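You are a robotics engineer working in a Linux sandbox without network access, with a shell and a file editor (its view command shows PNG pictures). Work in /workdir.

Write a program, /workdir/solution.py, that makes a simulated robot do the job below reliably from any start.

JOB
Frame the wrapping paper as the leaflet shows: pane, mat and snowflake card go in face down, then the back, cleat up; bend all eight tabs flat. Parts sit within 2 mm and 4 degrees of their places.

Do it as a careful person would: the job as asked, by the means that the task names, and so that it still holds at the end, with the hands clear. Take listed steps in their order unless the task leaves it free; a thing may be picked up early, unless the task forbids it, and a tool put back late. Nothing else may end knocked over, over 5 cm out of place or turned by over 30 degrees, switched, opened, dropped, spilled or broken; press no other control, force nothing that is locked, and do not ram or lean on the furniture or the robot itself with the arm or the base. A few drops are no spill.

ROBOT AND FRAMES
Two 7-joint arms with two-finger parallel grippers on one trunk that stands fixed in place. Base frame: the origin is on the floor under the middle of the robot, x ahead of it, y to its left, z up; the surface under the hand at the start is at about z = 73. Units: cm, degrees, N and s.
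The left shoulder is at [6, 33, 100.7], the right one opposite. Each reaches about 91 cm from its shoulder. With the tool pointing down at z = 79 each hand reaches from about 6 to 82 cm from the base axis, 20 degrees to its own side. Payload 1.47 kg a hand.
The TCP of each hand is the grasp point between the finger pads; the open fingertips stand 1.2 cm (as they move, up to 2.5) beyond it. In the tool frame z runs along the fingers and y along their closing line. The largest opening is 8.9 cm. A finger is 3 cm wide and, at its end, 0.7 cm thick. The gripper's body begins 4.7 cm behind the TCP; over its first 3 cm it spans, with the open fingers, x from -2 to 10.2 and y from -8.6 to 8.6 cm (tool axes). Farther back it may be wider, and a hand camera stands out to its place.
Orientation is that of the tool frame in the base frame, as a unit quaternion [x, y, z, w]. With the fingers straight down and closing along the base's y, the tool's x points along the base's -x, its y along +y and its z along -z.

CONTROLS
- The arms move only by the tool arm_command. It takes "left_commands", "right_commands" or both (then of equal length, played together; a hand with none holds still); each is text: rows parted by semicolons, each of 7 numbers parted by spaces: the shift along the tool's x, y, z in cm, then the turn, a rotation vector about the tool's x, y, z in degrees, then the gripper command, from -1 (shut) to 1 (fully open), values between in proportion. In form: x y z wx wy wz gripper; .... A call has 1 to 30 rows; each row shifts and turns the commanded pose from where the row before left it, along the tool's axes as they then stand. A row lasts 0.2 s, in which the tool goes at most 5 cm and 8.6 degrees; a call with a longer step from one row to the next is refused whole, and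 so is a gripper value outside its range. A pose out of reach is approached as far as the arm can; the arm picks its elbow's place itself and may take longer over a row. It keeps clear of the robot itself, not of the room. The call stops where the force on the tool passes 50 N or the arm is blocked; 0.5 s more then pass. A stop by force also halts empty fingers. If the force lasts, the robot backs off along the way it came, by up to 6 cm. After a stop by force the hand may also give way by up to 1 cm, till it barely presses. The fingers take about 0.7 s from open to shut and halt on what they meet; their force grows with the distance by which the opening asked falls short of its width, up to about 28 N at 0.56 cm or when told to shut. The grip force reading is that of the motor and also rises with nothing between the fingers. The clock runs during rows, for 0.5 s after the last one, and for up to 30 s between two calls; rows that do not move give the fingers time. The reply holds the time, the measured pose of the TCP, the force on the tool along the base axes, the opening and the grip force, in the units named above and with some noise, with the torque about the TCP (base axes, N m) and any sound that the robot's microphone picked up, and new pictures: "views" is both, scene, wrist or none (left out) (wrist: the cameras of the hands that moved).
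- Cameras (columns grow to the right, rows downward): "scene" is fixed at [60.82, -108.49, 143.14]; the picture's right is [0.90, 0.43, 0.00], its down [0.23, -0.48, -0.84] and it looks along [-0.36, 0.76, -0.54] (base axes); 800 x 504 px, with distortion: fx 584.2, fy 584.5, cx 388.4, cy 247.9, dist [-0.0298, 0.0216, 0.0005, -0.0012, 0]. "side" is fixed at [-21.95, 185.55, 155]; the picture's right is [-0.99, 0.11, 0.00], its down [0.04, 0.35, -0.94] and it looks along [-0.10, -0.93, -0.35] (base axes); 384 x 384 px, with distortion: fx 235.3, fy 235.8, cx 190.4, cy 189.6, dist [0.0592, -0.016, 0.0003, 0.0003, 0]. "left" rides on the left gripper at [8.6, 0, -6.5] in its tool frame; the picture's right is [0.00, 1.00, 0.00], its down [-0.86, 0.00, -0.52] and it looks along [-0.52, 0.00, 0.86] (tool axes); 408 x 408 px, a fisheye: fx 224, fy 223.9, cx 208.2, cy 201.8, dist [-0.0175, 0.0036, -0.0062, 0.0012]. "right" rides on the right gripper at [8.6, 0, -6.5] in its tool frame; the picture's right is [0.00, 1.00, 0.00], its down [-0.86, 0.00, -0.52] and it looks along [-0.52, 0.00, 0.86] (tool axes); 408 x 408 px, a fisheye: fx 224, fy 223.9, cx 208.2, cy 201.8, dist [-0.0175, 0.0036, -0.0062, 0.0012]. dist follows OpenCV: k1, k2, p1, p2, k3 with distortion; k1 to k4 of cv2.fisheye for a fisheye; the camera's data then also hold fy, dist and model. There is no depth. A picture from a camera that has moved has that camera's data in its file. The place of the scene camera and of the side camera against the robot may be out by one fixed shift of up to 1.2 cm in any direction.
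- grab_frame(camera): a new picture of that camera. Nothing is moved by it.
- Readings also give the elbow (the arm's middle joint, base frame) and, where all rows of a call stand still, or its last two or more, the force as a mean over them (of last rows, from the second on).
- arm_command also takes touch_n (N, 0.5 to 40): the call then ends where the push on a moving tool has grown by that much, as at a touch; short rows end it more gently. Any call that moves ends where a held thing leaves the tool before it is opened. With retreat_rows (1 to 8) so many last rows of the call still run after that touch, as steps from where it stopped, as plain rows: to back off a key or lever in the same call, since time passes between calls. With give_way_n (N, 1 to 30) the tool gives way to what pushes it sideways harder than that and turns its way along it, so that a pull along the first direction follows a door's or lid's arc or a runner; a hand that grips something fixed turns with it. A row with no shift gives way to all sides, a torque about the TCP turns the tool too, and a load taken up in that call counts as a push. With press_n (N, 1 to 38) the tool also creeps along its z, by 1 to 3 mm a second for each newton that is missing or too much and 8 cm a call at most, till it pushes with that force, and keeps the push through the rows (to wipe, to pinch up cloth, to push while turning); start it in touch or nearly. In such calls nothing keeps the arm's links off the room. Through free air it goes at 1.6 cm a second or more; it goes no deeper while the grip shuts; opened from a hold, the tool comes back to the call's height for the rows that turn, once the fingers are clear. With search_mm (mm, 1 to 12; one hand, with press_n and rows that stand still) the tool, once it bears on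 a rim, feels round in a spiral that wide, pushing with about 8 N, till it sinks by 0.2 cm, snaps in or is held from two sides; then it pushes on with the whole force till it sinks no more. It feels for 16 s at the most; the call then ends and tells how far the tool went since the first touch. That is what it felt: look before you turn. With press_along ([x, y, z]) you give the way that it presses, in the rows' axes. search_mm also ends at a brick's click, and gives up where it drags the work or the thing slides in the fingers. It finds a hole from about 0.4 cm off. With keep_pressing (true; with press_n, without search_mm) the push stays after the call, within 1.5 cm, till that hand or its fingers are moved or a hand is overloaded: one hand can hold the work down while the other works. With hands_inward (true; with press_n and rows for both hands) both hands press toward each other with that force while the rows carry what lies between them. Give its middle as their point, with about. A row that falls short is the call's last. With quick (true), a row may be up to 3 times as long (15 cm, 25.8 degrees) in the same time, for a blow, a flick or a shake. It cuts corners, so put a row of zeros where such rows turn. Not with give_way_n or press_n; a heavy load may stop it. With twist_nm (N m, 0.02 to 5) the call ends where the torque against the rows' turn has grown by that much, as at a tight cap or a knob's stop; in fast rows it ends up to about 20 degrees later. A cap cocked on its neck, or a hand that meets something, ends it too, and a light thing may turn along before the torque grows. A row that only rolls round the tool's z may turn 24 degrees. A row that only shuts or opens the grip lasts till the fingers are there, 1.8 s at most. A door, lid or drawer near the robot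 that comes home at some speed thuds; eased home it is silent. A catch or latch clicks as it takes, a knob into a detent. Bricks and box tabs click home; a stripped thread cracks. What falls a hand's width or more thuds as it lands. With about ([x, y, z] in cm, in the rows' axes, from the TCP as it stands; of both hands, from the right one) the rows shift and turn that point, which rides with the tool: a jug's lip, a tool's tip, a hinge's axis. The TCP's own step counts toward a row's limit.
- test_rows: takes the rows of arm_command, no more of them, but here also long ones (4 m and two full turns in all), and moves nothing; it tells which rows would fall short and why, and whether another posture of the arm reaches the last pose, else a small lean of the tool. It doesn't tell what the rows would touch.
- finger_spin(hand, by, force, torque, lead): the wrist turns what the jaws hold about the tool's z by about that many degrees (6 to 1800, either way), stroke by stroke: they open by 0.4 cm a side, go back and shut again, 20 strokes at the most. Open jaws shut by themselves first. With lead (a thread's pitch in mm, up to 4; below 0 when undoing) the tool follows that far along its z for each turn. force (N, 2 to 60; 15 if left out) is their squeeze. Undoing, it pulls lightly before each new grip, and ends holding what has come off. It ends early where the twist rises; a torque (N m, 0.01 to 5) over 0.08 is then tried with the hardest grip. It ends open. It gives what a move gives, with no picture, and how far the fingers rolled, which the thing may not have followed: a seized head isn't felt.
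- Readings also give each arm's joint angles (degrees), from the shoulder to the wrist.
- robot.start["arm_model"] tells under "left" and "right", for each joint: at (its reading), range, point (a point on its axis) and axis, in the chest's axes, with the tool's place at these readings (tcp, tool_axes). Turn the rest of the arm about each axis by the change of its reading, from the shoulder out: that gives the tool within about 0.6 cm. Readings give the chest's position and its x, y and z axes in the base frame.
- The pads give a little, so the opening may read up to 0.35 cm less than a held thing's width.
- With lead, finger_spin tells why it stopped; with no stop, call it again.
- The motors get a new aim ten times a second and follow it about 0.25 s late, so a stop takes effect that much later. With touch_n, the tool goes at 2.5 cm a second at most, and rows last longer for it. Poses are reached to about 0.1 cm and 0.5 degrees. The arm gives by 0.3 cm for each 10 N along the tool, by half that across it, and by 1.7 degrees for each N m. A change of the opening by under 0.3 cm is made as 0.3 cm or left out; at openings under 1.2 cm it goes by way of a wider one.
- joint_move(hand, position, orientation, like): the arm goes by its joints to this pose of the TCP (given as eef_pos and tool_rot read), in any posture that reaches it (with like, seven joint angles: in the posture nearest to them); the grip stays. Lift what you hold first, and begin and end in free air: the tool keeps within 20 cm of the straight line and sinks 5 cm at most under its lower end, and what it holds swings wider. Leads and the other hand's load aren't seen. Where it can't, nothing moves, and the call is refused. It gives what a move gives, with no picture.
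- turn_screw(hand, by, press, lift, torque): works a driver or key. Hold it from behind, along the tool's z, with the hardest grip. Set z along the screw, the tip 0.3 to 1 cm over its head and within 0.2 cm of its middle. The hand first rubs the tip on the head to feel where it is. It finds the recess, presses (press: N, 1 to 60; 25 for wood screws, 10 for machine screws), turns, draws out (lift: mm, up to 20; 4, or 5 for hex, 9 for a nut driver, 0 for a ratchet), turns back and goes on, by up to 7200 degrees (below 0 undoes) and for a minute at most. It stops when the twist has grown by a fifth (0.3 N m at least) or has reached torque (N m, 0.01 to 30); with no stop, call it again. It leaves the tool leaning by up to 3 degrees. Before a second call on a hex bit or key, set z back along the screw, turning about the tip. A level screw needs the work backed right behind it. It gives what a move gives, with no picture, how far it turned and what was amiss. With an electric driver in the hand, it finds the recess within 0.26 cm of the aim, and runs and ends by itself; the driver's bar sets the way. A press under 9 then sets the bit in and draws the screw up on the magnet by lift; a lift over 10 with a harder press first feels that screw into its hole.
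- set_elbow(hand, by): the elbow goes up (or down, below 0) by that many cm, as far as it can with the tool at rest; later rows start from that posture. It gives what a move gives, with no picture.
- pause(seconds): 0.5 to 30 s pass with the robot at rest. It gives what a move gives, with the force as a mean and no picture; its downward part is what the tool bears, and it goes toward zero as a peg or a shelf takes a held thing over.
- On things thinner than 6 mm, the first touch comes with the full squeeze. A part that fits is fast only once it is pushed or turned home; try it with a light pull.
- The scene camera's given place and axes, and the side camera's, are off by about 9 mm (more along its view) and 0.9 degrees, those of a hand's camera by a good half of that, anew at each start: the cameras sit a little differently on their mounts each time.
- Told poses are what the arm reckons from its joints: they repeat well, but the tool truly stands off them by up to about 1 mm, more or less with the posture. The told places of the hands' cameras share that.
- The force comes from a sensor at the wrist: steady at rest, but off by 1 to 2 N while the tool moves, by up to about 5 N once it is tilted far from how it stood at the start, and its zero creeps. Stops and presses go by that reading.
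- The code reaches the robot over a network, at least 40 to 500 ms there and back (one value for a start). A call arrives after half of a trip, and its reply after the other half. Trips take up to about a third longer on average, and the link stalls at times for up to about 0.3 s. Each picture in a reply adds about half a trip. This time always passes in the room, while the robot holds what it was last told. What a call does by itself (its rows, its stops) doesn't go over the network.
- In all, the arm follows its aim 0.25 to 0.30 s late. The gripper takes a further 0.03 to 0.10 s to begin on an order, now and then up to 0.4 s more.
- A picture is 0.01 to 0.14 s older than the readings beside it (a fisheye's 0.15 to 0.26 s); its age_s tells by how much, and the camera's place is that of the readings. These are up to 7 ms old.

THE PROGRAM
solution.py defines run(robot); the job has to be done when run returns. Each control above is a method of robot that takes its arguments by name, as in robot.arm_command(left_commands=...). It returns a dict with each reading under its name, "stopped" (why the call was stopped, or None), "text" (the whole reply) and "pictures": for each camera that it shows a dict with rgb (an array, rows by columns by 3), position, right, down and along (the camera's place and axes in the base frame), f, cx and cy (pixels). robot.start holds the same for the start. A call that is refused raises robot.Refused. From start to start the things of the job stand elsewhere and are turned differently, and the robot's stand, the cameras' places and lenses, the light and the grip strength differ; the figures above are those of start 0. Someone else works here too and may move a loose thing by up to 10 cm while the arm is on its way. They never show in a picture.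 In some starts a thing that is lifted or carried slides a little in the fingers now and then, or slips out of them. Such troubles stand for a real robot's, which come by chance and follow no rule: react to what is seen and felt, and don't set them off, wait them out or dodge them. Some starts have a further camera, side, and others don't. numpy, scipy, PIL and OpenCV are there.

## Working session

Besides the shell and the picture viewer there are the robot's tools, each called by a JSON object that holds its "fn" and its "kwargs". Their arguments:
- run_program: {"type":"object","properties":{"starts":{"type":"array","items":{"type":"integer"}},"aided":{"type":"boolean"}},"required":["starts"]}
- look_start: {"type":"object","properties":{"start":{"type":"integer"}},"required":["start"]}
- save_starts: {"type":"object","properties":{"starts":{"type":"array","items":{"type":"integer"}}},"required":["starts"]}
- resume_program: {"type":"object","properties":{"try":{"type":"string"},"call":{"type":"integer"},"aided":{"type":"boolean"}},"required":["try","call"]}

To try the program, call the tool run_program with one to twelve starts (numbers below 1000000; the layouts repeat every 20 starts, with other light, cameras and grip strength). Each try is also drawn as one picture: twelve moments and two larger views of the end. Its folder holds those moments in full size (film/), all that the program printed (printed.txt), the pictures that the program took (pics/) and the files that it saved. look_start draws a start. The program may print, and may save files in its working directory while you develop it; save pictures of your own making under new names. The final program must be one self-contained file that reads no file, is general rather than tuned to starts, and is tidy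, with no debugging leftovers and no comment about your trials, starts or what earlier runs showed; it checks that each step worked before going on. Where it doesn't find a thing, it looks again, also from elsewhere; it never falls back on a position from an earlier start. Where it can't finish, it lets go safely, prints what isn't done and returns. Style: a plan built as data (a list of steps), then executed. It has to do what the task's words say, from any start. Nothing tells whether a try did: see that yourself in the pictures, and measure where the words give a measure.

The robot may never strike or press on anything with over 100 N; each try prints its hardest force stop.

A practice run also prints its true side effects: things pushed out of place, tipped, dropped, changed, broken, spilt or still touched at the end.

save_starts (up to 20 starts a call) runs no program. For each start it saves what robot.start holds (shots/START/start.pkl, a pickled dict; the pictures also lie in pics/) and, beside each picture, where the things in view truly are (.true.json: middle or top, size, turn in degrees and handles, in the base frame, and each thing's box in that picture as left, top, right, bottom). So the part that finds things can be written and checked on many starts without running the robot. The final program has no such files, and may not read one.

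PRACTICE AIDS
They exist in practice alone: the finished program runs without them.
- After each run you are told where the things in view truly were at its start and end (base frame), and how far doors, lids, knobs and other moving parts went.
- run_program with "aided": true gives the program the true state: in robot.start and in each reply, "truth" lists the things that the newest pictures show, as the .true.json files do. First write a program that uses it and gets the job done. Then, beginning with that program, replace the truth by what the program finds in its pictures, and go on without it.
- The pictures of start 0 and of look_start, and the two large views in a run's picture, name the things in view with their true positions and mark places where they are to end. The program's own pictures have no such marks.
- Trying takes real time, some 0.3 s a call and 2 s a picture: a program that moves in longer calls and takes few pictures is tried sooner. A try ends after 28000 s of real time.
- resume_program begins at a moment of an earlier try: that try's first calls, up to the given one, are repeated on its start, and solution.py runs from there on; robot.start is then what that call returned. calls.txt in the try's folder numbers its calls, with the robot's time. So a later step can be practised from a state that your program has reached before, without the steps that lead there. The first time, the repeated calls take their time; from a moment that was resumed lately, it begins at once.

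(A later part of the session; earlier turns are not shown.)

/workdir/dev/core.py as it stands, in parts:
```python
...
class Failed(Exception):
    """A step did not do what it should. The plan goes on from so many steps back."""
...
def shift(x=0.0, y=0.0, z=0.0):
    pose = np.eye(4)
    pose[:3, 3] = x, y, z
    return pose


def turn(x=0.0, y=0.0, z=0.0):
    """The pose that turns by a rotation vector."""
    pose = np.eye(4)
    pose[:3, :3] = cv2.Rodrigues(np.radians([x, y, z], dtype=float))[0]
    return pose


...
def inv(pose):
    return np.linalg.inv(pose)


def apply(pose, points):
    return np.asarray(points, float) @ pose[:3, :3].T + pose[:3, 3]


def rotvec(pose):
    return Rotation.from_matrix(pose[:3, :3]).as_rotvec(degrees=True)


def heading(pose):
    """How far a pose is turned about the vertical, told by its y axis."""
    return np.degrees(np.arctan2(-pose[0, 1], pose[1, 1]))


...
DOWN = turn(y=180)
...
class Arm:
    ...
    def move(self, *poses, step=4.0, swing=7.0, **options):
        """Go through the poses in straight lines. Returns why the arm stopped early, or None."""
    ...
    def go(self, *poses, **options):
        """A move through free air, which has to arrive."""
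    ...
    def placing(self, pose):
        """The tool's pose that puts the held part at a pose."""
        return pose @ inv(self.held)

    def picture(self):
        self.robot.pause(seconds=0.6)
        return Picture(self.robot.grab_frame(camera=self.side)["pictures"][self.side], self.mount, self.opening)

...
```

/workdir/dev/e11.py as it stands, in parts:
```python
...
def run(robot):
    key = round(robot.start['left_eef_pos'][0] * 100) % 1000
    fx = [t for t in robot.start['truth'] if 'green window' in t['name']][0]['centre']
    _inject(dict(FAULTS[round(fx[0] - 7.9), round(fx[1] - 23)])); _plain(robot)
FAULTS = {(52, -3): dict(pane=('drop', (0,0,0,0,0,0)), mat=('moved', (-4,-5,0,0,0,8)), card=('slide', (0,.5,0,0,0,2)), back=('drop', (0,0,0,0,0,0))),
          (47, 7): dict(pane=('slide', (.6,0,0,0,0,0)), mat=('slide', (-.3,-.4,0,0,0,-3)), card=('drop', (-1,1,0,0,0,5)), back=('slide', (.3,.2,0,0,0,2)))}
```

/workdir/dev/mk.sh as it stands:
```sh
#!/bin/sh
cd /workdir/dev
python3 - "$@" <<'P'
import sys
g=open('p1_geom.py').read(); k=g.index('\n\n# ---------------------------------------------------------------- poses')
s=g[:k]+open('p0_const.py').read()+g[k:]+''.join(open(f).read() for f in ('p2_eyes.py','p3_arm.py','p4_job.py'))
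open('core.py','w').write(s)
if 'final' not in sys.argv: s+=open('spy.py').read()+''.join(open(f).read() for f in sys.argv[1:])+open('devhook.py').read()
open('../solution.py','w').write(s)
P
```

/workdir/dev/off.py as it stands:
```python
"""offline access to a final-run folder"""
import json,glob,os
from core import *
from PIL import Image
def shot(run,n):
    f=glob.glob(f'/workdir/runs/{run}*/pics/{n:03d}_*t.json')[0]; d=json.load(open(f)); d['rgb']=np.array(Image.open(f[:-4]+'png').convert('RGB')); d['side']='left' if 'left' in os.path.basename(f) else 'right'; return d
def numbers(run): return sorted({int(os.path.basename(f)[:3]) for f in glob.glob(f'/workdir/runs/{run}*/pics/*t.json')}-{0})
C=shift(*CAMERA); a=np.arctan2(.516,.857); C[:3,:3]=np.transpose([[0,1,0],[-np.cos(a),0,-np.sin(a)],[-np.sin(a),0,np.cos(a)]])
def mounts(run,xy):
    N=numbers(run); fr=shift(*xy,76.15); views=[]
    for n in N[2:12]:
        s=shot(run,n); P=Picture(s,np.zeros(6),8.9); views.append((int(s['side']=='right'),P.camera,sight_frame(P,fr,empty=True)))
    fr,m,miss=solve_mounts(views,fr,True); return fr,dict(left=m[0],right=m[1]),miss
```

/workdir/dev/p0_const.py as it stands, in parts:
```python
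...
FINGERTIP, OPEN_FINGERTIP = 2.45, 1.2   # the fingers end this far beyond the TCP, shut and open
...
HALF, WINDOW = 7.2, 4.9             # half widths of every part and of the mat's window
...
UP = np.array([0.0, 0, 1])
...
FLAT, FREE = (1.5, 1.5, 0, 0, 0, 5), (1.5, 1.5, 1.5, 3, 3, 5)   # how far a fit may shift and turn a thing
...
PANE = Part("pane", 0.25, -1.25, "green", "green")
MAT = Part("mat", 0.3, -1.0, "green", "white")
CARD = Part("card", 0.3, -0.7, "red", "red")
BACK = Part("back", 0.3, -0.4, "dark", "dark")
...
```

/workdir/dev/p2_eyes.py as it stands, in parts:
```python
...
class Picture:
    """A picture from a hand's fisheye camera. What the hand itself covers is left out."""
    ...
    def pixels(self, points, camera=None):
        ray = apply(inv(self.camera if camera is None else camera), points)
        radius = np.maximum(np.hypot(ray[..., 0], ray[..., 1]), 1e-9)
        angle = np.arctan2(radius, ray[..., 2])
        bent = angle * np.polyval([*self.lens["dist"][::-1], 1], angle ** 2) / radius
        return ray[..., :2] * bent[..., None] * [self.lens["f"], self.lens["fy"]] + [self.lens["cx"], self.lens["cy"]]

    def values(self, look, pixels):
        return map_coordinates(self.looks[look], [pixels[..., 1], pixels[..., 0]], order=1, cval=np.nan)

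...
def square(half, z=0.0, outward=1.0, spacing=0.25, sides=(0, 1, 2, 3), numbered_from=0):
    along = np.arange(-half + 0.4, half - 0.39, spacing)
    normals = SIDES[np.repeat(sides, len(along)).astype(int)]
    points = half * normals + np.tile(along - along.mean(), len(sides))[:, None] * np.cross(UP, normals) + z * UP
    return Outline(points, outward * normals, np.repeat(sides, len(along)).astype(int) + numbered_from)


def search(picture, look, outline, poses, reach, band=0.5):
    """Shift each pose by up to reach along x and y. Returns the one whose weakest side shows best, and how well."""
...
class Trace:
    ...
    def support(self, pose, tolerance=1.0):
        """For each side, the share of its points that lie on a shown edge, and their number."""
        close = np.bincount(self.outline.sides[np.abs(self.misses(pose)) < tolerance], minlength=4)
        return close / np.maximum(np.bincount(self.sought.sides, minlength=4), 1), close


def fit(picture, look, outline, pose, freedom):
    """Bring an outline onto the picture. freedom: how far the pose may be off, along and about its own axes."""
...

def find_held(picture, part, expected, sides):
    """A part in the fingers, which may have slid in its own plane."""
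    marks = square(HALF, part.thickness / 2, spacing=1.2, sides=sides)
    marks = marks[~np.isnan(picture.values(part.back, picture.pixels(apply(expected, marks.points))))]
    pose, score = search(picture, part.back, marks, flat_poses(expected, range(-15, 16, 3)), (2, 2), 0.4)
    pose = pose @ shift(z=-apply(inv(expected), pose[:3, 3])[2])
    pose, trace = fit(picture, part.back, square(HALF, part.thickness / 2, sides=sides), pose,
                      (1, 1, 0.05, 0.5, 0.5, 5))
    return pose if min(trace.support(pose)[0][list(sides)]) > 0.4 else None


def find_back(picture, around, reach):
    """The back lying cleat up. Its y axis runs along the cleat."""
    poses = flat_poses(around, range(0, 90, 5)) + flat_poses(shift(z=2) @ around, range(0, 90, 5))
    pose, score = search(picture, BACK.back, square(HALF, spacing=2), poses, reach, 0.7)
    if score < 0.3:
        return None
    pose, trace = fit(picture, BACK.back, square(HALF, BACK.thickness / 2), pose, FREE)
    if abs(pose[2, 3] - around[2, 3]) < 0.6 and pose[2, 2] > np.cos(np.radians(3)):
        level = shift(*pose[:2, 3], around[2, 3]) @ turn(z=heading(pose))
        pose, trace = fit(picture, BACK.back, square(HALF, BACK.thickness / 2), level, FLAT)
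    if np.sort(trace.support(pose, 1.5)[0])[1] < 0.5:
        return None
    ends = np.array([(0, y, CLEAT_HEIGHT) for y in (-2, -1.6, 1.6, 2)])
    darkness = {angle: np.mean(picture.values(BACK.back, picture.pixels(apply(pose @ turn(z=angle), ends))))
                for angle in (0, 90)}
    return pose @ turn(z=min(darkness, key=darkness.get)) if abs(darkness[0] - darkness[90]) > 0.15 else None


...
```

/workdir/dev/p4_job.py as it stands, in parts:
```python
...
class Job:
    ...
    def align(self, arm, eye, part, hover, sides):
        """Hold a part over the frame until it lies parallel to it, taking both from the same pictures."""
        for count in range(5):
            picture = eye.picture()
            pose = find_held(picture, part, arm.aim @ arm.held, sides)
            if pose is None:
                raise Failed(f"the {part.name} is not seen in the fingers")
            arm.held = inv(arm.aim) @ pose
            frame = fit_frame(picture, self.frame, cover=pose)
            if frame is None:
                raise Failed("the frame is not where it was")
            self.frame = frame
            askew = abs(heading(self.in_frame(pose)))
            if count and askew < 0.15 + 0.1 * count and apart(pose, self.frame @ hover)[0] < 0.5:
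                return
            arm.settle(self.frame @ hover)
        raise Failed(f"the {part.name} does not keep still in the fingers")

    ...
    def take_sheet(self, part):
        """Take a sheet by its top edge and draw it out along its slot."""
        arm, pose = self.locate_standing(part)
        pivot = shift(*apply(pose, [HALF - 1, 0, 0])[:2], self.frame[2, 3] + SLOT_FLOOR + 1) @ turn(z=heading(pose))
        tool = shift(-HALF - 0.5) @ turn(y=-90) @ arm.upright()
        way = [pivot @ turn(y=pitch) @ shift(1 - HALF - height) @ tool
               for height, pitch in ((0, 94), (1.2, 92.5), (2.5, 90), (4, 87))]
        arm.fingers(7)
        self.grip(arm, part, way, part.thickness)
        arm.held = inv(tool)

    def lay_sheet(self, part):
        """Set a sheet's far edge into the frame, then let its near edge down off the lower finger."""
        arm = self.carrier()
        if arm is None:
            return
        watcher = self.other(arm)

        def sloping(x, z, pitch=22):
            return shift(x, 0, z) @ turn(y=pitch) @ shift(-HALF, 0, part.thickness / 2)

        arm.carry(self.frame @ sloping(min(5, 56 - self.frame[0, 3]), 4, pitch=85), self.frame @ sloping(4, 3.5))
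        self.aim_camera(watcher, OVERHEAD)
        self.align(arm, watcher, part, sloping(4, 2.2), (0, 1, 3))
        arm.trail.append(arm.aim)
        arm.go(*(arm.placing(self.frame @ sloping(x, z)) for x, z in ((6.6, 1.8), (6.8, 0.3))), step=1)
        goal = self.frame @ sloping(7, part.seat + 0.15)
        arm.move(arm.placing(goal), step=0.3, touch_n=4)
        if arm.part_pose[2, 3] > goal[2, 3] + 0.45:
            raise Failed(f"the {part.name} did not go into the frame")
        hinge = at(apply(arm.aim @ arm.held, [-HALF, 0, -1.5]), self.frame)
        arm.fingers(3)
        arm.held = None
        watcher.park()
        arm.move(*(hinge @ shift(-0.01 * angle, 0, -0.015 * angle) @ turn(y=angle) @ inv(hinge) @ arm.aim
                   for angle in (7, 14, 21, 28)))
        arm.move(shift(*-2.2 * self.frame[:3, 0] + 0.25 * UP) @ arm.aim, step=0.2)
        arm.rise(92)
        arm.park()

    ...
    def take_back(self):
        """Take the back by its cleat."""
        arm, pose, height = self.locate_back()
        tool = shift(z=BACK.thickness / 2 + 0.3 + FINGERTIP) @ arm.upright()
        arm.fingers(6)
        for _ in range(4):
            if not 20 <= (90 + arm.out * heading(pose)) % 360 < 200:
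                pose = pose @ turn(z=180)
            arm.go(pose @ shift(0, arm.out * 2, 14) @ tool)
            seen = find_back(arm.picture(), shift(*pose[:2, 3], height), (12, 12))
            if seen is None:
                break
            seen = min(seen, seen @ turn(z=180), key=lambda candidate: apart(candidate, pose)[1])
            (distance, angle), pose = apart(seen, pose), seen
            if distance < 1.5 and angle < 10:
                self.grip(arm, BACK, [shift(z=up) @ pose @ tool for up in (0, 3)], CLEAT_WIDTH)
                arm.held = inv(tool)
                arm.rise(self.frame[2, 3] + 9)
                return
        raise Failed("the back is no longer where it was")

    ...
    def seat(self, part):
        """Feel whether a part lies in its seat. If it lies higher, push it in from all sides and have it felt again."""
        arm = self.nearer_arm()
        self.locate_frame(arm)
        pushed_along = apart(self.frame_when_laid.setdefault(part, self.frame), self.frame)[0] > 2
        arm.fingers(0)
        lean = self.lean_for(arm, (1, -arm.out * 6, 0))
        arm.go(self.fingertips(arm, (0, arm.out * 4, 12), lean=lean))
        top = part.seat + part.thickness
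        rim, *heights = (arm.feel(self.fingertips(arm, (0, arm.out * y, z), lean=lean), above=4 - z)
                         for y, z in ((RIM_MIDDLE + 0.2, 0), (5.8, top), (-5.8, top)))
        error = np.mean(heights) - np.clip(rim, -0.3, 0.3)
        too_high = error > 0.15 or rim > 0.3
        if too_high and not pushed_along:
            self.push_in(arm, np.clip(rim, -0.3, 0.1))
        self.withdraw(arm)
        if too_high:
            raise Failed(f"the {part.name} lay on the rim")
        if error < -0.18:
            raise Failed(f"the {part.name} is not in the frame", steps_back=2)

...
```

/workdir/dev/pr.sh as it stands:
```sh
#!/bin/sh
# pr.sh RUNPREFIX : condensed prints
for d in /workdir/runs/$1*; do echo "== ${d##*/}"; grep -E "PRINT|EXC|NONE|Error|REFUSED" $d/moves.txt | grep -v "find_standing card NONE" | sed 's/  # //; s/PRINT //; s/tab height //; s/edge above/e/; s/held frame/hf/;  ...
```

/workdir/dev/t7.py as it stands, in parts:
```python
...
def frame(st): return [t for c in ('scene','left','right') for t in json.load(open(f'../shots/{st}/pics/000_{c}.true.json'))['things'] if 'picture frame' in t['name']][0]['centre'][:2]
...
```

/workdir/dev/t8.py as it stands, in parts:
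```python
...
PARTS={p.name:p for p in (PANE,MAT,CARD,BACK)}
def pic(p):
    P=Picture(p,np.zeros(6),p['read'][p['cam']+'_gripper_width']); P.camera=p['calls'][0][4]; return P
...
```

View /workdir/v/m.png

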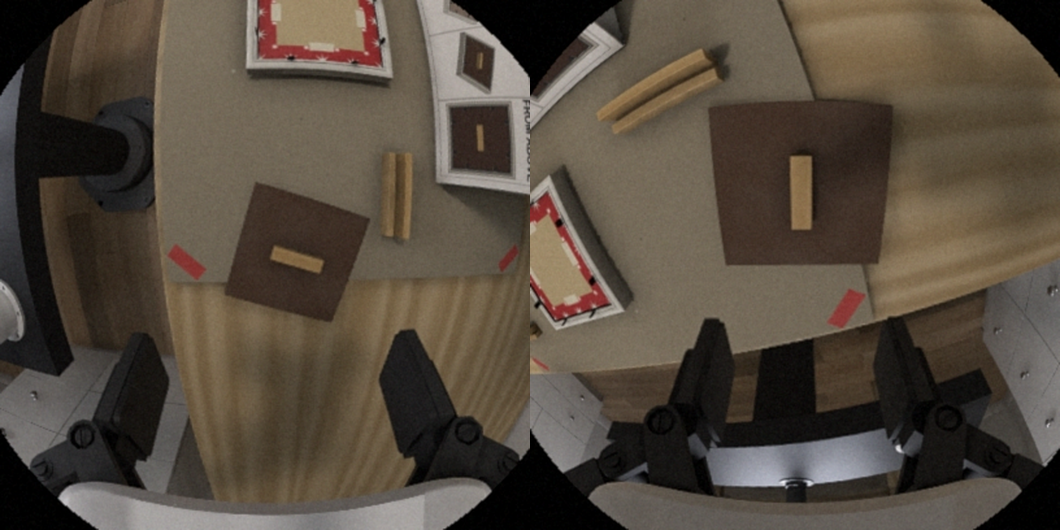

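```bash
cd /workdir/dev && cat > t27.py <<'P'
from off import *
for run,xy,ns in (('027_start5008',(57.4,7),None),('027_start6011',(62.4,7),None),('027_start1001',(57.4,7),None)):
    fr,m,miss=mounts(run,xy); N=numbers(run)
    k=[i for i,n in enumerate(N) if shot(run,n)['side']=='right' and shot(run,n)['position'][2]<90 and n>240][0]
    for n,op,reach in ((N[k-2],8.9,18),(N[k-1],6,12)):
        P=Picture(shot(run,n),m['right'],op); p=find_back(P,shift(*P.camera[:2,3],74.05),(18,18))
        q,tr=fit(P,'dark',square(HALF,.15),p,FREE)
        print(run,n,p[:3,3].round(2),round(heading(p),1),'free',q[:3,3].round(2),rotvec(inv(p)@q).round(2))
P
python3 t27.py; sed -n 256,268p ../runs/027_start6011/calls.txt | tr '\n' ';'
```

```text
027_start5008 245 [ 47.02 -18.4   74.05] 0.8 free [ 47.02 -18.4   74.03] [ 0.12 -0.11 -0.  ]
027_start5008 249 [ 47.07 -18.42  74.05] 0.8 free [ 47.08 -18.42  74.03] [ 0.1   0.26 -0.02]
027_start6011 252 [ 59.73 -23.79  74.05] 72.7 free [ 59.74 -23.79  74.05] [ 0.37  0.19 -0.06]
027_start6011 257 [ 59.75 -23.82  74.05] 72.7 free [ 59.77 -23.83  74.08] [0.15 0.14 0.05]
027_start1001 251 [ 55.24 -24.11  74.05] 17.0 free [ 55.25 -24.12  73.99] [-0.38  0.06 -0.  ]
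027_start1001 255 [ 55.31 -24.18  74.05] 16.9 free [ 55.31 -24.18  74.05] [ 0.09 -0.03  0.01]
256 508.7 s arm_command;257 510.1 s pause;258 510.4 s grab_frame;259 511.5 s arm_command;260 512.5 s arm_command;261 513.9 s pause;262 514.2 s grab_frame;263 515.4 s arm_command;264 516.4 s arm_command;265 517.8 s pause;266 518.0 s grab_frame;267 519.4 s arm_command;268 523.0 s arm_command;
```

```bash
cd /workdir/dev; cat > t28.py <<'P'
from off import *
import pickle,sys
for run in sorted(glob.glob('../runs/01[789]*')+glob.glob('../runs/020*')) if len(sys.argv)<2 else []:
    out=[]
    for p in pickle.load(open(run+'/shots.pkl','rb')):
        for fn,a,k,r,cam in p.get('calls',[]):
            if fn=='find_held' and r is not None:
                e=inv(a[1])@r
                if np.abs(e[:3,3]).max()>0.35 or abs(heading(e))>1.2: out.append(f"{a[0]}{e[:3,3].round(2)}{heading(e):.1f}")
    if out: print(run[-12:],*out)
for run,xy in (('027_start1001',(57.4,7)),('027_start2002',(52.4,-8)),('027_start3003',(47.4,-8)),('027_start4005',(57.4,7)),('027_start5008',(57.4,7)),('027_start6011',(62.4,7))):
    fr,m,miss=mounts(run,xy); out=[]
    for n in numbers(run)[12:]:
        s=shot(run,n); P=Picture(s,m[s['side']],8.9)
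        if n>235 or abs(s['position'][2]-102.2)>0.6: continue
        part=PANE if n<115 else MAT if n<180 else CARD
        if (s['side']=='left')!=(part is CARD): continue
        exp=fr@shift(4,0,3.5)@turn(y=22)@shift(-HALF,0,part.thickness/2)
        r=find_held(P,part,exp,(0,1,3))
        if r is not None and part.name not in [o[0] for o in out]: e=inv(exp)@r; out.append((part.name,e[:3,3].round(2).tolist(),round(float(heading(e)),1)))
    print(run,out)
P
python3 t28.py
```

```text
/017_start21 mat[ 0.14 -0.16  0.39]-0.1
/018_start29 card[ 0.53  0.02 -0.07]0.1
/018_start35 mat[ 0.54 -0.06  0.11]0.5 card[-0.21 -0.17 -0.37]0.3
019_start104 pane[ 0.61 -0.07  0.  ]0.2 mat[ 1.54 -0.09 -0.1 ]-0.4
20_start5312 pane[0.69 0.15 0.  ]0.3
0_start99918 mat[ 0.39 -0.04  0.14]0.0
027_start1001 [('pane', [0.06, 0.06, -0.08], -0.6), ('mat', [0.03, 0.1, 0.14], -0.3), ('card', [-0.01, 0.02, -0.24], -0.9)]
027_start2002 [('pane', [0.04, -0.16, -0.03], -0.1), ('mat', [0.31, -0.02, 0.18], 0.3), ('card', [0.18, -0.02, -0.2], 0.1)]
027_start3003 [('pane', [0.05, -0.04, 0.07], 0.2), ('mat', [0.14, -0.05, 0.11], 0.1), ('card', [0.12, -0.05, -0.18], -0.2)]
027_start4005 [('pane', [0.13, -0.11, 0.18], 0.1), ('mat', [0.25, 0.09, 0.03], -0.5), ('card', [0.12, -0.06, -0.05], -0.1)]
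027_start5008 [('pane', [-0.37, -0.23, -0.28], -0.9), ('mat', [-0.22, -0.27, -0.19], -1.2), ('card', [-0.08, 0.09, -0.26], -0.8)]
027_start6011 [('pane', [-0.01, -0.02, -0.01], -0.1), ('mat', [-0.04, 0.02, 0.04], -0.6), ('card', [0.39, -0.04, -0.07], -0.4)]
```

```bash
cd /workdir/dev && cat > t29.py <<'P'
from off import *
import pickle,sys
first=later=0; nf=nl=0
for run in sorted(glob.glob('../runs/01[5789]*')+glob.glob('../runs/02[056]*')):
    seq={}
    for p in pickle.load(open(run+'/shots.pkl','rb')):
        for fn,a,k,r,cam in p.get('calls',[]):
            if fn=='find_held' and r is not None:
                e=inv(a[1])@r; seq.setdefault(a[0],[]).append(round(float(e[2,3] if a[0]=='back' else e[0,3]),2))
    for k,v in seq.items():
        nf+=1; nl+=len(v)-1
        if max(map(abs,v))>0.28: print(run[-14:],k,v)
print(nf,nl)
P
python3 t29.py; grep -h "left the tool\|slid\|slip" ../runs/0*/moves.txt | grep -v INJECT | cut -c1-220 | head
```

```text
ns/015_start20 mat [0.54, 0.04, 0.07]
ns/018_start29 card [0.53, 0.13, 0.03]
ns/018_start35 mat [0.54, 0.0]
ns/018_start42 mat [0.32, 0.0]
s/019_start104 pane [0.61, -0.01, -0.02]
s/019_start104 mat [1.54, -0.03, 0.03]
/020_start5312 pane [0.69, 0.0]
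020_start99918 mat [0.39, -0.03]
ns/025_start54 mat [-0.26, 0.03, 0.35, 0.0]
97 137
52 t101.1 arm_c l [43.27, 20.1, 93.34] F[0.2, -0.9, 0.3] w0.0 q[22, -15, -2, 140, -3, 50, -67] stopped in row 4 (left hand): the held thing left the tool; the commanded pose is now the  
<run_path>.Failed: the left arm did not arrive: stopped in row 4 (left hand): the held thing left the tool; the commanded pose is now the measured one
161 t281.2 arm_c l [59.17, 20.05, 92.17] F[-0.1, 0.1, -0.3] w0.0 q[28, 16, -16, 104, 5, 58, -80] stopped in row 7 (left hand): the held thing left the tool; the commanded pose is now the  
```

```bash
cd /workdir/dev && f=$(grep -l "^52 .*left the tool" ../runs/0*/moves.txt); echo $f; grep -B7 "^52 .*left the tool" $f | cut -c1-150
```

```text
../runs/013_start20/moves.txt
46 t89.5 pause r [38.03, -33.95, 105.99] F[0.4, 0.2, 0.0] w8.89 q[17, -32, -14, 130, -7, 81, -84]  
47 PIC 12 left 
  # find_standing pane [45.42, 20.07, 81.64] h0.02 true [45.3, 20.0, 81.5] y-90.0 t97 0.0s
48 t92.1 arm_c l [34.43, 25.66, 97.14] F[0.4, -1.0, 0.1] w6.98 q[20, -39, -14, 150, 6, 65, -83]  
49 t93.8 arm_c l [43.88, 19.98, 93.89] F[0.3, -0.4, -0.2] w6.98 q[22, -13, -3, 136, -2, 53, -69]  
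50 t96.9 arm_c l [43.85, 20.06, 89.35] F[-0.1, -0.4, -0.2] w6.98 q[22, -9, -3, 141, -2, 45, -69]  
51 t99.2 arm_c l [44.08, 20.05, 89.63] F[4.6, -0.8, 2.4] w0.32 q[22, -9, -3, 140, -1, 46, -69]  
52 t101.1 arm_c l [43.27, 20.1, 93.34] F[0.2, -0.9, 0.3] w0.0 q[22, -15, -2, 140, -3, 50, -67] stopped in row 4 (left hand): the held thing left the t
```

```bash
cd /workdir/dev && cp p*.py old/ && cat > ed.py <<'P'
def edit(f,pairs):
    s=open(f).read()
    for a,b in pairs:
        assert s.count(a)==1,(f,a,s.count(a)); s=s.replace(a,b)
    open(f,'w').write(s)
def between(f,a,b):
    s=open(f).read(); return s[s.index(a):s.index(b)]
P
python3 - <<'P'
from ed import *
edit('p2_eyes.py',[(between('p2_eyes.py','def find_held(','def find_back('),'''def find_held(picture, part, tool, held, sides):
    """A part in the fingers, which may have slid and turned between their pads."""
    marks = square(HALF, part.thickness / 2, spacing=1.2, sides=sides)
    marks = marks[~np.isnan(picture.values(part.back, picture.pixels(apply(tool @ held, marks.points))))]
    poses = [tool @ shift(z=slide) @ turn(y=angle) @ held
             for slide in np.arange(-0.8, 3, 0.4) for angle in range(-15, 16, 3)]
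    pose, _ = search(picture, part.back, marks, poses, (0, 1.2), 0.4)
    freedom = (0.5, 1, 1, 3, 0.5, 2) if part is BACK else (1, 1, 0.05, 0.5, 0.5, 5)
    pose, trace = fit(picture, part.back, square(HALF, part.thickness / 2, sides=sides), pose, freedom)
    return pose if min(trace.support(pose)[0][list(sides)]) > 0.4 else None


''')])
edit('p4_job.py',[
("find_held(picture, part, arm.aim @ arm.held, sides)","find_held(picture, part, arm.aim, arm.held, sides)"),
("tool = shift(-HALF - 0.5) @","tool = shift(0.5 - HALF) @"),
("tool = shift(z=BACK.thickness / 2 + 0.3 + FINGERTIP)","tool = shift(z=BACK.thickness / 2 + 0.12 + FINGERTIP)"),
('''        arm.trail.append(arm.aim)
        arm.go(*(arm.placing(self.frame @ sloping(x, z)) for x, z in ((6.6, 1.8), (6.8, 0.3))), step=1)
        goal = self.frame @ sloping(7, part.seat + 0.15)
''','''        depth = max(2, FINGERTIP - apply(arm.held, [-HALF, 0, 0])[2])
        slope = 15.4 + 3.4 * depth   # a deeper grip needs more room under the sheet
        arm.trail.append(arm.aim)
        arm.go(*(arm.placing(self.frame @ sloping(x, z, slope)) for x, z in ((6.6, 1.8), (6.8, 0.3))), step=1)
        goal = self.frame @ sloping(7, part.seat + 0.15, slope)
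'''),
("arm.move(shift(*-2.2 * self.frame[:3, 0] + 0.25 * UP) @ arm.aim, step=0.2)","arm.move(shift(*0.25 * UP - (0.65 + 0.8 * depth) * self.frame[:3, 0]) @ arm.aim, step=0.2)"),
('''        """Feel whether a part lies in its seat. If it lies higher, push it in from all sides and have it felt again."""
''','''        """Feel whether a part lies in its seat. A sheet that lies higher is pushed in, and the back is laid anew."""
'''),
('''        if too_high and not pushed_along:
''','''        if too_high and part is not BACK and not pushed_along:
'''),
('''            raise Failed(f"the {part.name} lay on the rim")
''','''            raise Failed(f"the {part.name} lay on the rim", steps_back=2 if part is BACK else 0)
'''),
])
P
./mk.sh; cat > t30.py <<'P'
from off import *
import pickle
tool=shift(z=BACK.thickness/2+.3+FINGERTIP)@turn(z=-90)@DOWN
for run,xy in (('027_start5008',(57.4,7)),('027_start6011',(62.4,7))):
    fr,m,miss=mounts(run,xy)
    for n in numbers(run):
        s=shot(run,n)
        if s['side']!='right' or s['position'][2]>92: continue
        P=Picture(s,m['right'],1.55); T=P.told@inv(C); expected=T@inv(tool)
        if expected[2,3]>81: continue
        e=inv(expected)@find_held(P,BACK,T,inv(tool),(0,2,1)); print(run,n,e[:3,3].round(2),rotvec(e).round(2))
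from t8 import pic,PARTS
D={}; rng=np.random.default_rng(1)
for run in sorted(glob.glob('../runs/01[789]*')+glob.glob('../runs/020*')):
    for i,p in enumerate(pickle.load(open(run+'/shots.pkl','rb'))):
        for fn,a,k,r,cam in p.get('calls',[]):
            if fn!='find_held' or r is None: continue
            part=PARTS[a[0]]; up=turn(z=-90 if part in (BACK,CARD) else 90)@DOWN
            t=tool if part is BACK else shift(-HALF+.5)@turn(y=-90)@up
            for slid in (0,1):
                d=shift(rng.normal()*.3,0,rng.uniform(0,1.2 if part is BACK else 2.7))@turn(y=rng.normal()*4) if slid else np.eye(4)
                T=r@t@inv(d) if slid else a[1]@t
                q=find_held(pic(p),part,T,inv(t),a[2])
                if q is None: print('NONE',run[-8:],i,a[0],slid); continue
                e=inv(r)@q; D.setdefault((a[0],slid),[]).append([*e[:3,3],*rotvec(e)])
for k,v in sorted(D.items()): print(k,len(v),np.abs(v).max(0).round(2),np.std(v,0).round(2))
P
python3 t30.py
```

```text
027_start5008 259 [-0.02  0.12 -0.41] [-0.19  0.03 -0.06]
027_start5008 263 [-0.02  0.12 -0.41] [-0.2   0.03 -0.09]
027_start6011 266 [ 0.04 -0.07 -0.73] [ 0.21  0.02 -0.06]
027_start6011 284 [ 0.04 -0.07 -0.73] [ 0.19  0.04 -0.07]
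027_start6011 302 [ 0.04 -0.07 -0.73] [ 0.18  0.03 -0.05]
027_start6011 306 [ 0.04 -0.07 -0.73] [ 0.16  0.02 -0.06]
027_start6011 310 [ 0.04 -0.07 -0.73] [ 0.2   0.02 -0.05]
('back', 0) 40 [0.   0.   0.01 0.15 0.03 0.03] [0.   0.   0.   0.07 0.01 0.01]
('back', 1) 40 [0.01 0.   0.01 0.16 0.06 0.03] [0.   0.   0.   0.07 0.02 0.01]
('card', 0) 47 [0.   0.   0.   0.1  0.03 0.02] [0.   0.   0.   0.02 0.01 0.  ]
('card', 1) 47 [0.01 0.01 0.01 0.13 0.11 0.04] [0.   0.   0.   0.04 0.04 0.01]
('mat', 0) 51 [0.   0.   0.   0.04 0.04 0.03] [0.   0.   0.   0.01 0.01 0.01]
('mat', 1) 51 [0.01 0.   0.01 0.09 0.08 0.03] [0.   0.   0.   0.04 0.04 0.01]
('pane', 0) 56 [0.02 0.   0.01 0.12 0.15 0.04] [0.   0.   0.   0.02 0.03 0.01]
('pane', 1) 56 [0.02 0.01 0.01 0.25 0.11 0.17] [0.01 0.   0.   0.07 0.05 0.03]
```

```bash
cd /workdir/dev && python3 - <<'P'
s=open('e11.py').read()
s=s.replace("FAULTS[round(fx[0] - 7.9), round(fx[1] - 23)]","FAULTS.get((round(fx[0] - 7.9), round(fx[1] - 23)), {})")
s=s[:s.index('FAULTS = {')]+'''FAULTS = {(42, 2): dict(back=('drop', (0,0,0,0,0,0))),
          (57, -8): dict(back=('drop', (-1,-7,1,0,0,12))),
          (57, 12): dict(back=('drop', (-2,-12,2,0,0,-25)))}
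'''
open('e11.py','w').write(s)
P
./mk.sh e11.py
```

```text
(no output)
```

{"fn": "run_program", "kwargs": {"starts": [6,15,9], "aided": true}}

```text
start 6: the program ran to its end; ended at 928 s after 461 calls; force stops 0; side effects: none; picture: runs/028_start6/film.png
truly, at the start (base frame, cm): clear pane middle [35.3, 25.0, 81.5], turned -90.0 degrees; green window mat middle [50.3, 25.0, 81.5], turned -90.0 degrees; snowflake paper card middle [52.3, -21.0, 81.5], turned -90.0 degrees; cleated frame back middle [34.4, -25.4, 74.7], turned -161.0 degrees; upper right white frame tab middle [46.0, -5.4, 76.7], turned to 95.0 degrees (shut 0.0, open 100.0); lower right white frame tab middle [38.8, -5.4, 76.7], turned to 95.0 degrees (shut 0.0, open 100.0); white picture frame middle [42.4, 2.0, 75.0], turned -90.0 degrees; picture leaflet middle [67.5, 2.0, 87.2], turned -90.0 degrees; picture project board middle [50.4, 2.0, 75.1], turned -90.0 degrees; folded green t-shirt middle [53.3, 51.6, 74.4], turned -90.0 degrees; shirt gift box middle [50.2, 51.5, 74.7], turned -90.0 degrees; peppermint box middle [28.0, 53.0, 74.4], turned -180.0 degrees
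truly, at the end (base frame, cm): clear pane middle [42.7, 2.0, 75.0], turned -90.0 degrees; green window mat middle [42.7, 2.0, 75.3], turned -90.0 degrees; snowflake paper card middle [42.7, 1.8, 75.6], turned -90.0 degrees; cleated frame back middle [42.6, 2.0, 76.6], turned -90.0 degrees; peppermint box middle [28.0, 53.0, 74.4], turned -180.0 degrees; shirt gift box middle [50.2, 51.5, 74.7], turned -90.0 degrees; folded green t-shirt middle [53.3, 51.6, 74.4], turned -90.0 degrees; lower right white frame tab middle [39.0, -4.9, 76.1], turned to -0.0 degrees (shut 0.0, open 100.0); upper right white frame tab middle [46.2, -4.9, 76.1], turned to -0.0 degrees (shut 0.0, open 100.0); far left white frame tab middle [49.4, 5.5, 76.1], turned to 0.0 degrees (shut 0.0, open 100.0); near right white frame tab middle [35.8, -1.7, 76.1], turned to -0.0 degrees (shut 0.0, open 100.0); white picture frame middle [42.6, 1.9, 75.0], turned -90.0 degrees
truly, parts that move: upper right white frame tab turns from 0 (shut) to 100 (open) degrees: 95 at the start, -0 to 95 on the way, -0 at the end; lower right white frame tab turns from 0 (shut) to 100 (open) degrees: 95 at the start, -0 to 95 on the way, -0 at the end; near right white frame tab turns from 0 (shut) to 100 (open) degrees: 95 at the start, -0 to 95 on the way, -0 at the end; upper left white frame tab turns from 0 (shut) to 100 (open) degrees: 95 at the start, -0 to 95 on the way, -0 at the end; far right white frame tab turns from 0 (shut) to 100 (open) degrees: 95 at the start, 0.9 to 95 on the way, 0.9 at the end; far left white frame tab turns from 0 (shut) to 100 (open) degrees: 95 at the start, 0 to 95 on the way, 0 at the end; near left white frame tab turns from 0 (shut) to 100 (open) degrees: 95 at the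 start, -0 to 95 on the way, -0 at the end; lower left white frame tab turns from 0 (shut) to 100 (open) degrees: 95 at the start, -0 to 95 on the way, -0 at the end

start 15: the program ran to its end; ended at 752 s after 415 calls; force stops 0; side effects: none; picture: runs/028_start15/film.png
truly, at the start (base frame, cm): clear pane middle [50.3, 15.0, 81.5], turned -90.0 degrees; green window mat middle [65.3, 15.0, 81.5], turned -90.0 degrees; snowflake paper card middle [67.3, -31.0, 81.5], turned -90.0 degrees; cleated frame back middle [53.6, -27.7, 74.7], turned -96.0 degrees; white picture frame middle [57.4, -8.0, 75.0], turned -90.0 degrees; peppermint box middle [43.0, 43.0, 74.4], turned -180.0 degrees; picture project board middle [65.4, -8.0, 75.1], turned -90.0 degrees; shirt gift box middle [65.2, 41.5, 74.7], turned -90.0 degrees
truly, at the end (base frame, cm): clear pane middle [58.1, -7.8, 75.0], turned -90.0 degrees; green window mat middle [58.0, -7.9, 75.3], turned -90.0 degrees; snowflake paper card middle [58.0, -7.9, 75.6], turned -90.0 degrees; cleated frame back middle [58.0, -7.8, 76.6], turned -90.0 degrees; peppermint box middle [43.0, 43.0, 74.4], turned -180.0 degrees; lower right white frame tab middle [54.3, -14.6, 76.1], turned to -0.0 degrees (shut 0.0, open 100.0); near right white frame tab middle [51.1, -11.4, 76.1], turned to -0.0 degrees (shut 0.0, open 100.0); shirt gift box middle [65.2, 41.5, 74.7], turned -90.0 degrees; upper right white frame tab middle [61.5, -14.7, 76.1], turned to -0.0 degrees (shut 0.0, open 100.0); near left white frame tab middle [51.2, -4.2, 76.1], turned to -0.0 degrees (shut 0.0, open 100.0); folded green t-shirt middle [68.3, 41.6, 74.4], turned -90.0 degrees
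truly, parts that move: lower right white frame tab turns from 0 (shut) to 100 (open) degrees: 95 at the start, -0 to 95 on the way, -0 at the end; upper left white frame tab turns from 0 (shut) to 100 (open) degrees: 95 at the start, -0 to 95 on the way, -0 at the end; upper right white frame tab turns from 0 (shut) to 100 (open) degrees: 95 at the start, -0 to 95 on the way, -0 at the end; far left white frame tab turns from 0 (shut) to 100 (open) degrees: 95 at the start, -0 to 95 on the way, -0 at the end; far right white frame tab turns from 0 (shut) to 100 (open) degrees: 95 at the start, 0 to 95 on the way, -0 at the end; near right white frame tab turns from 0 (shut) to 100 (open) degrees: 95 at the start, -0 to 95 on the way, -0 at the end; lower left white frame tab turns from 0 (shut) to 100 (open) degrees: 95 at the start, -0 to 95 on the way, -0 at the end; near left white frame tab turns from 0 (shut) to 100 (open) degrees: 95 at the start, -0 to 95 on the way, -0 at the end

start 9: the program ran to its end; ended at 737 s after 401 calls; force stops 0; side effects: none; picture: runs/028_start9/film.png
truly, at the start (base frame, cm): clear pane middle [50.3, 35.0, 81.5], turned -90.0 degrees; green window mat middle [65.3, 35.0, 81.5], turned -90.0 degrees; snowflake paper card middle [67.3, -11.0, 81.5], turned -90.0 degrees; cleated frame back middle [54.9, -12.6, 74.7], turned -83.0 degrees; white picture frame middle [57.4, 12.0, 75.0], turned -90.0 degrees; picture project board middle [65.4, 12.0, 75.1], turned -90.0 degrees
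truly, at the end (base frame, cm): clear pane middle [58.2, 12.1, 75.0], turned -90.0 degrees; green window mat middle [58.2, 12.1, 75.3], turned -90.0 degrees; snowflake paper card middle [58.1, 12.0, 75.6], turned -90.0 degrees; cleated frame back middle [58.1, 12.0, 76.6], turned -90.0 degrees; near right white frame tab middle [51.3, 8.5, 76.1], turned to -0.0 degrees (shut 0.0, open 100.0); white picture frame middle [58.1, 12.0, 75.0], turned -90.0 degrees; peppermint box middle [43.0, 63.0, 74.4], turned -180.0 degrees; lower right white frame tab middle [54.4, 5.2, 76.1], turned to -0.0 degrees (shut 0.0, open 100.0)
truly, parts that move: upper right white frame tab turns from 0 (shut) to 100 (open) degrees: 95 at the start, -0 to 95 on the way, -0 at the end; lower right white frame tab turns from 0 (shut) to 100 (open) degrees: 95 at the start, -0 to 95 on the way, -0 at the end; upper left white frame tab turns from 0 (shut) to 100 (open) degrees: 95 at the start, -0 to 95 on the way, -0 at the end; far left white frame tab turns from 0 (shut) to 100 (open) degrees: 95 at the start, 0.3 to 95 on the way, 0.3 at the end; far right white frame tab turns from 0 (shut) to 100 (open) degrees: 95 at the start, -0 to 95 on the way, -0 at the end; lower left white frame tab turns from 0 (shut) to 100 (open) degrees: 95 at the start, -0 to 95 on the way, -0 at the end; near right white frame tab turns from 0 (shut) to 100 (open) degrees: 95 at the start, -0 to 95 on the way, -0 at the end; near left white frame tab turns from 0 (shut) to 100 (open) degrees: 95 at the start, -0 to 95 on the way, -0 at the end
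```

```bash
cd /workdir/dev && ./pr.sh 028 110 | cut -c1-1500; grep -h "left the tool" ../runs/028*/moves.txt | cut -c1-160; sed -i 's/run in sorted(glob.glob(.*$/run in sorted(glob.glob("..\/runs\/028*")):/; s/inv(a\[1\])@r/inv(a[1]@a[2])@r/; s/>0.28/>0.0/' t29.py; python3 t29.py
```

```text
== 028_start15
INJECT drop back|find_held back NONE|Could not lay the back in, cleat up: the back is not seen in the fingers|Could not seat the back: the back lay on the rim|DONE|
== 028_start6
Could not lay the back in, cleat up: the right arm did not arrive: stopped in row 3 (right hand): the held thi|Could not seat the back: the back is not in the frame|INJECT drop back|find_held back NONE|Could not lay the back in, cleat up: the back is not seen in the fingers|Could not seat the back: the back lay on the rim|find_back back NONE|find_back back NONE|find_back back NONE|DONE|
== 028_start9
INJECT drop back|find_held back NONE|Could not lay the back in, cleat up: the back is not seen in the fingers|Could not seat the back: the back is not in the frame|DONE|
225 t443.7 arm_c r [35.81, -21.22, 84.93] F[0.4, -0.4, -0.1] w0.0 q[7, -18, 14, 156, 6, 41, -14] stopped in row 3 (right hand): the held thing left the tool; th
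  # PRINT Could not lay the back in, cleat up: the right arm did not arrive: stopped in row 3 (right hand): the held thing left the tool; the commanded pose is 
ns/028_start15 pane [0.02, -0.08, 0.02, 0.01]
ns/028_start15 mat [0.07, -0.05, -0.02]
ns/028_start15 card [-0.04, 0.08, 0.01]
ns/028_start15 back [0.1, -0.06]
uns/028_start6 pane [-0.04, -0.05, 0.04]
uns/028_start6 mat [0.0, -0.06]
uns/028_start6 card [0.61, 0.03, -0.02]
uns/028_start6 back [-0.01, 0.03]
uns/028_start9 pane [0.05, -0.02, -0.02]
uns/028_start9 mat [-0.19, -0.02]
uns/028_start9 card [0.08, 0.06]
uns/028_start9 back [-0.02, 0.06]
12 19
```

```bash
cd /workdir/dev && grep -E "^(22[1-5]) " ../runs/028_start6/moves.txt | cut -c1-130;  grep -n "find_back" ../runs/028_start6/moves.txt | cut -c1-150
```

```text
221 t436.9 arm_c r [34.44, -25.48, 76.72] F[0.2, -0.3, 0.1] w5.96 q[1, -6, 14, 164, 3, 21, -6]  
222 t439.2 arm_c r [34.43, -25.47, 76.74] F[0.1, -0.6, 1.4] w1.61 q[1, -6, 14, 164, 3, 21, -6]  
223 t441.1 arm_c r [34.43, -25.38, 79.7] F[0.1, -0.2, -0.5] w1.61 q[2, -13, 13, 164, 6, 29, -8]  
224 t442.4 arm_c r [34.41, -25.45, 85.12] F[0.1, 0.0, 0.3] w1.61 q[3, -24, 12, 161, 7, 43, -9]  
225 t443.7 arm_c r [35.81, -21.22, 84.93] F[0.4, -0.4, -0.1] w0.0 q[7, -18, 14, 156, 6, 41, -14] stopped in row 3 (right hand): th
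301:  # find_back back [34.35, -25.37, 74.03] h109.33 true [34.4, -25.4, 74.7] y-161.0 t0 0.4s
307:  # find_back back [34.4, -25.41, 74.03] h109.36 true [34.4, -25.4, 74.7] y-161.0 t0 0.2s
360:  # find_back back [34.66, -24.3, 74.03] h112.20 true [34.7, -24.3, 74.7] y-158.0 t0 0.4s
366:  # find_back back [34.69, -24.32, 74.03] h112.17 true [34.7, -24.3, 74.7] y-158.0 t0 0.2s
430:  # find_back back NONE 0.4s
435:  # find_back back NONE 0.4s
440:  # find_back back NONE 0.4s
445:  # find_back back [42.45, -1.01, 77.67] h1.18 true [42.6, -0.4, 77.5] y-90.0 t7 0.4s
451:  # find_back back [42.57, -0.51, 76.84] h0.17 true [42.6, -0.4, 77.5] y-90.0 t7 0.2s
```

```bash
cd /workdir/dev && ./mk.sh final && cp ../solution.py final_v2.py && awk 'length>120{print FILENAME":"FNR": "length}' ../solution.py
```

```text
(no output)
```

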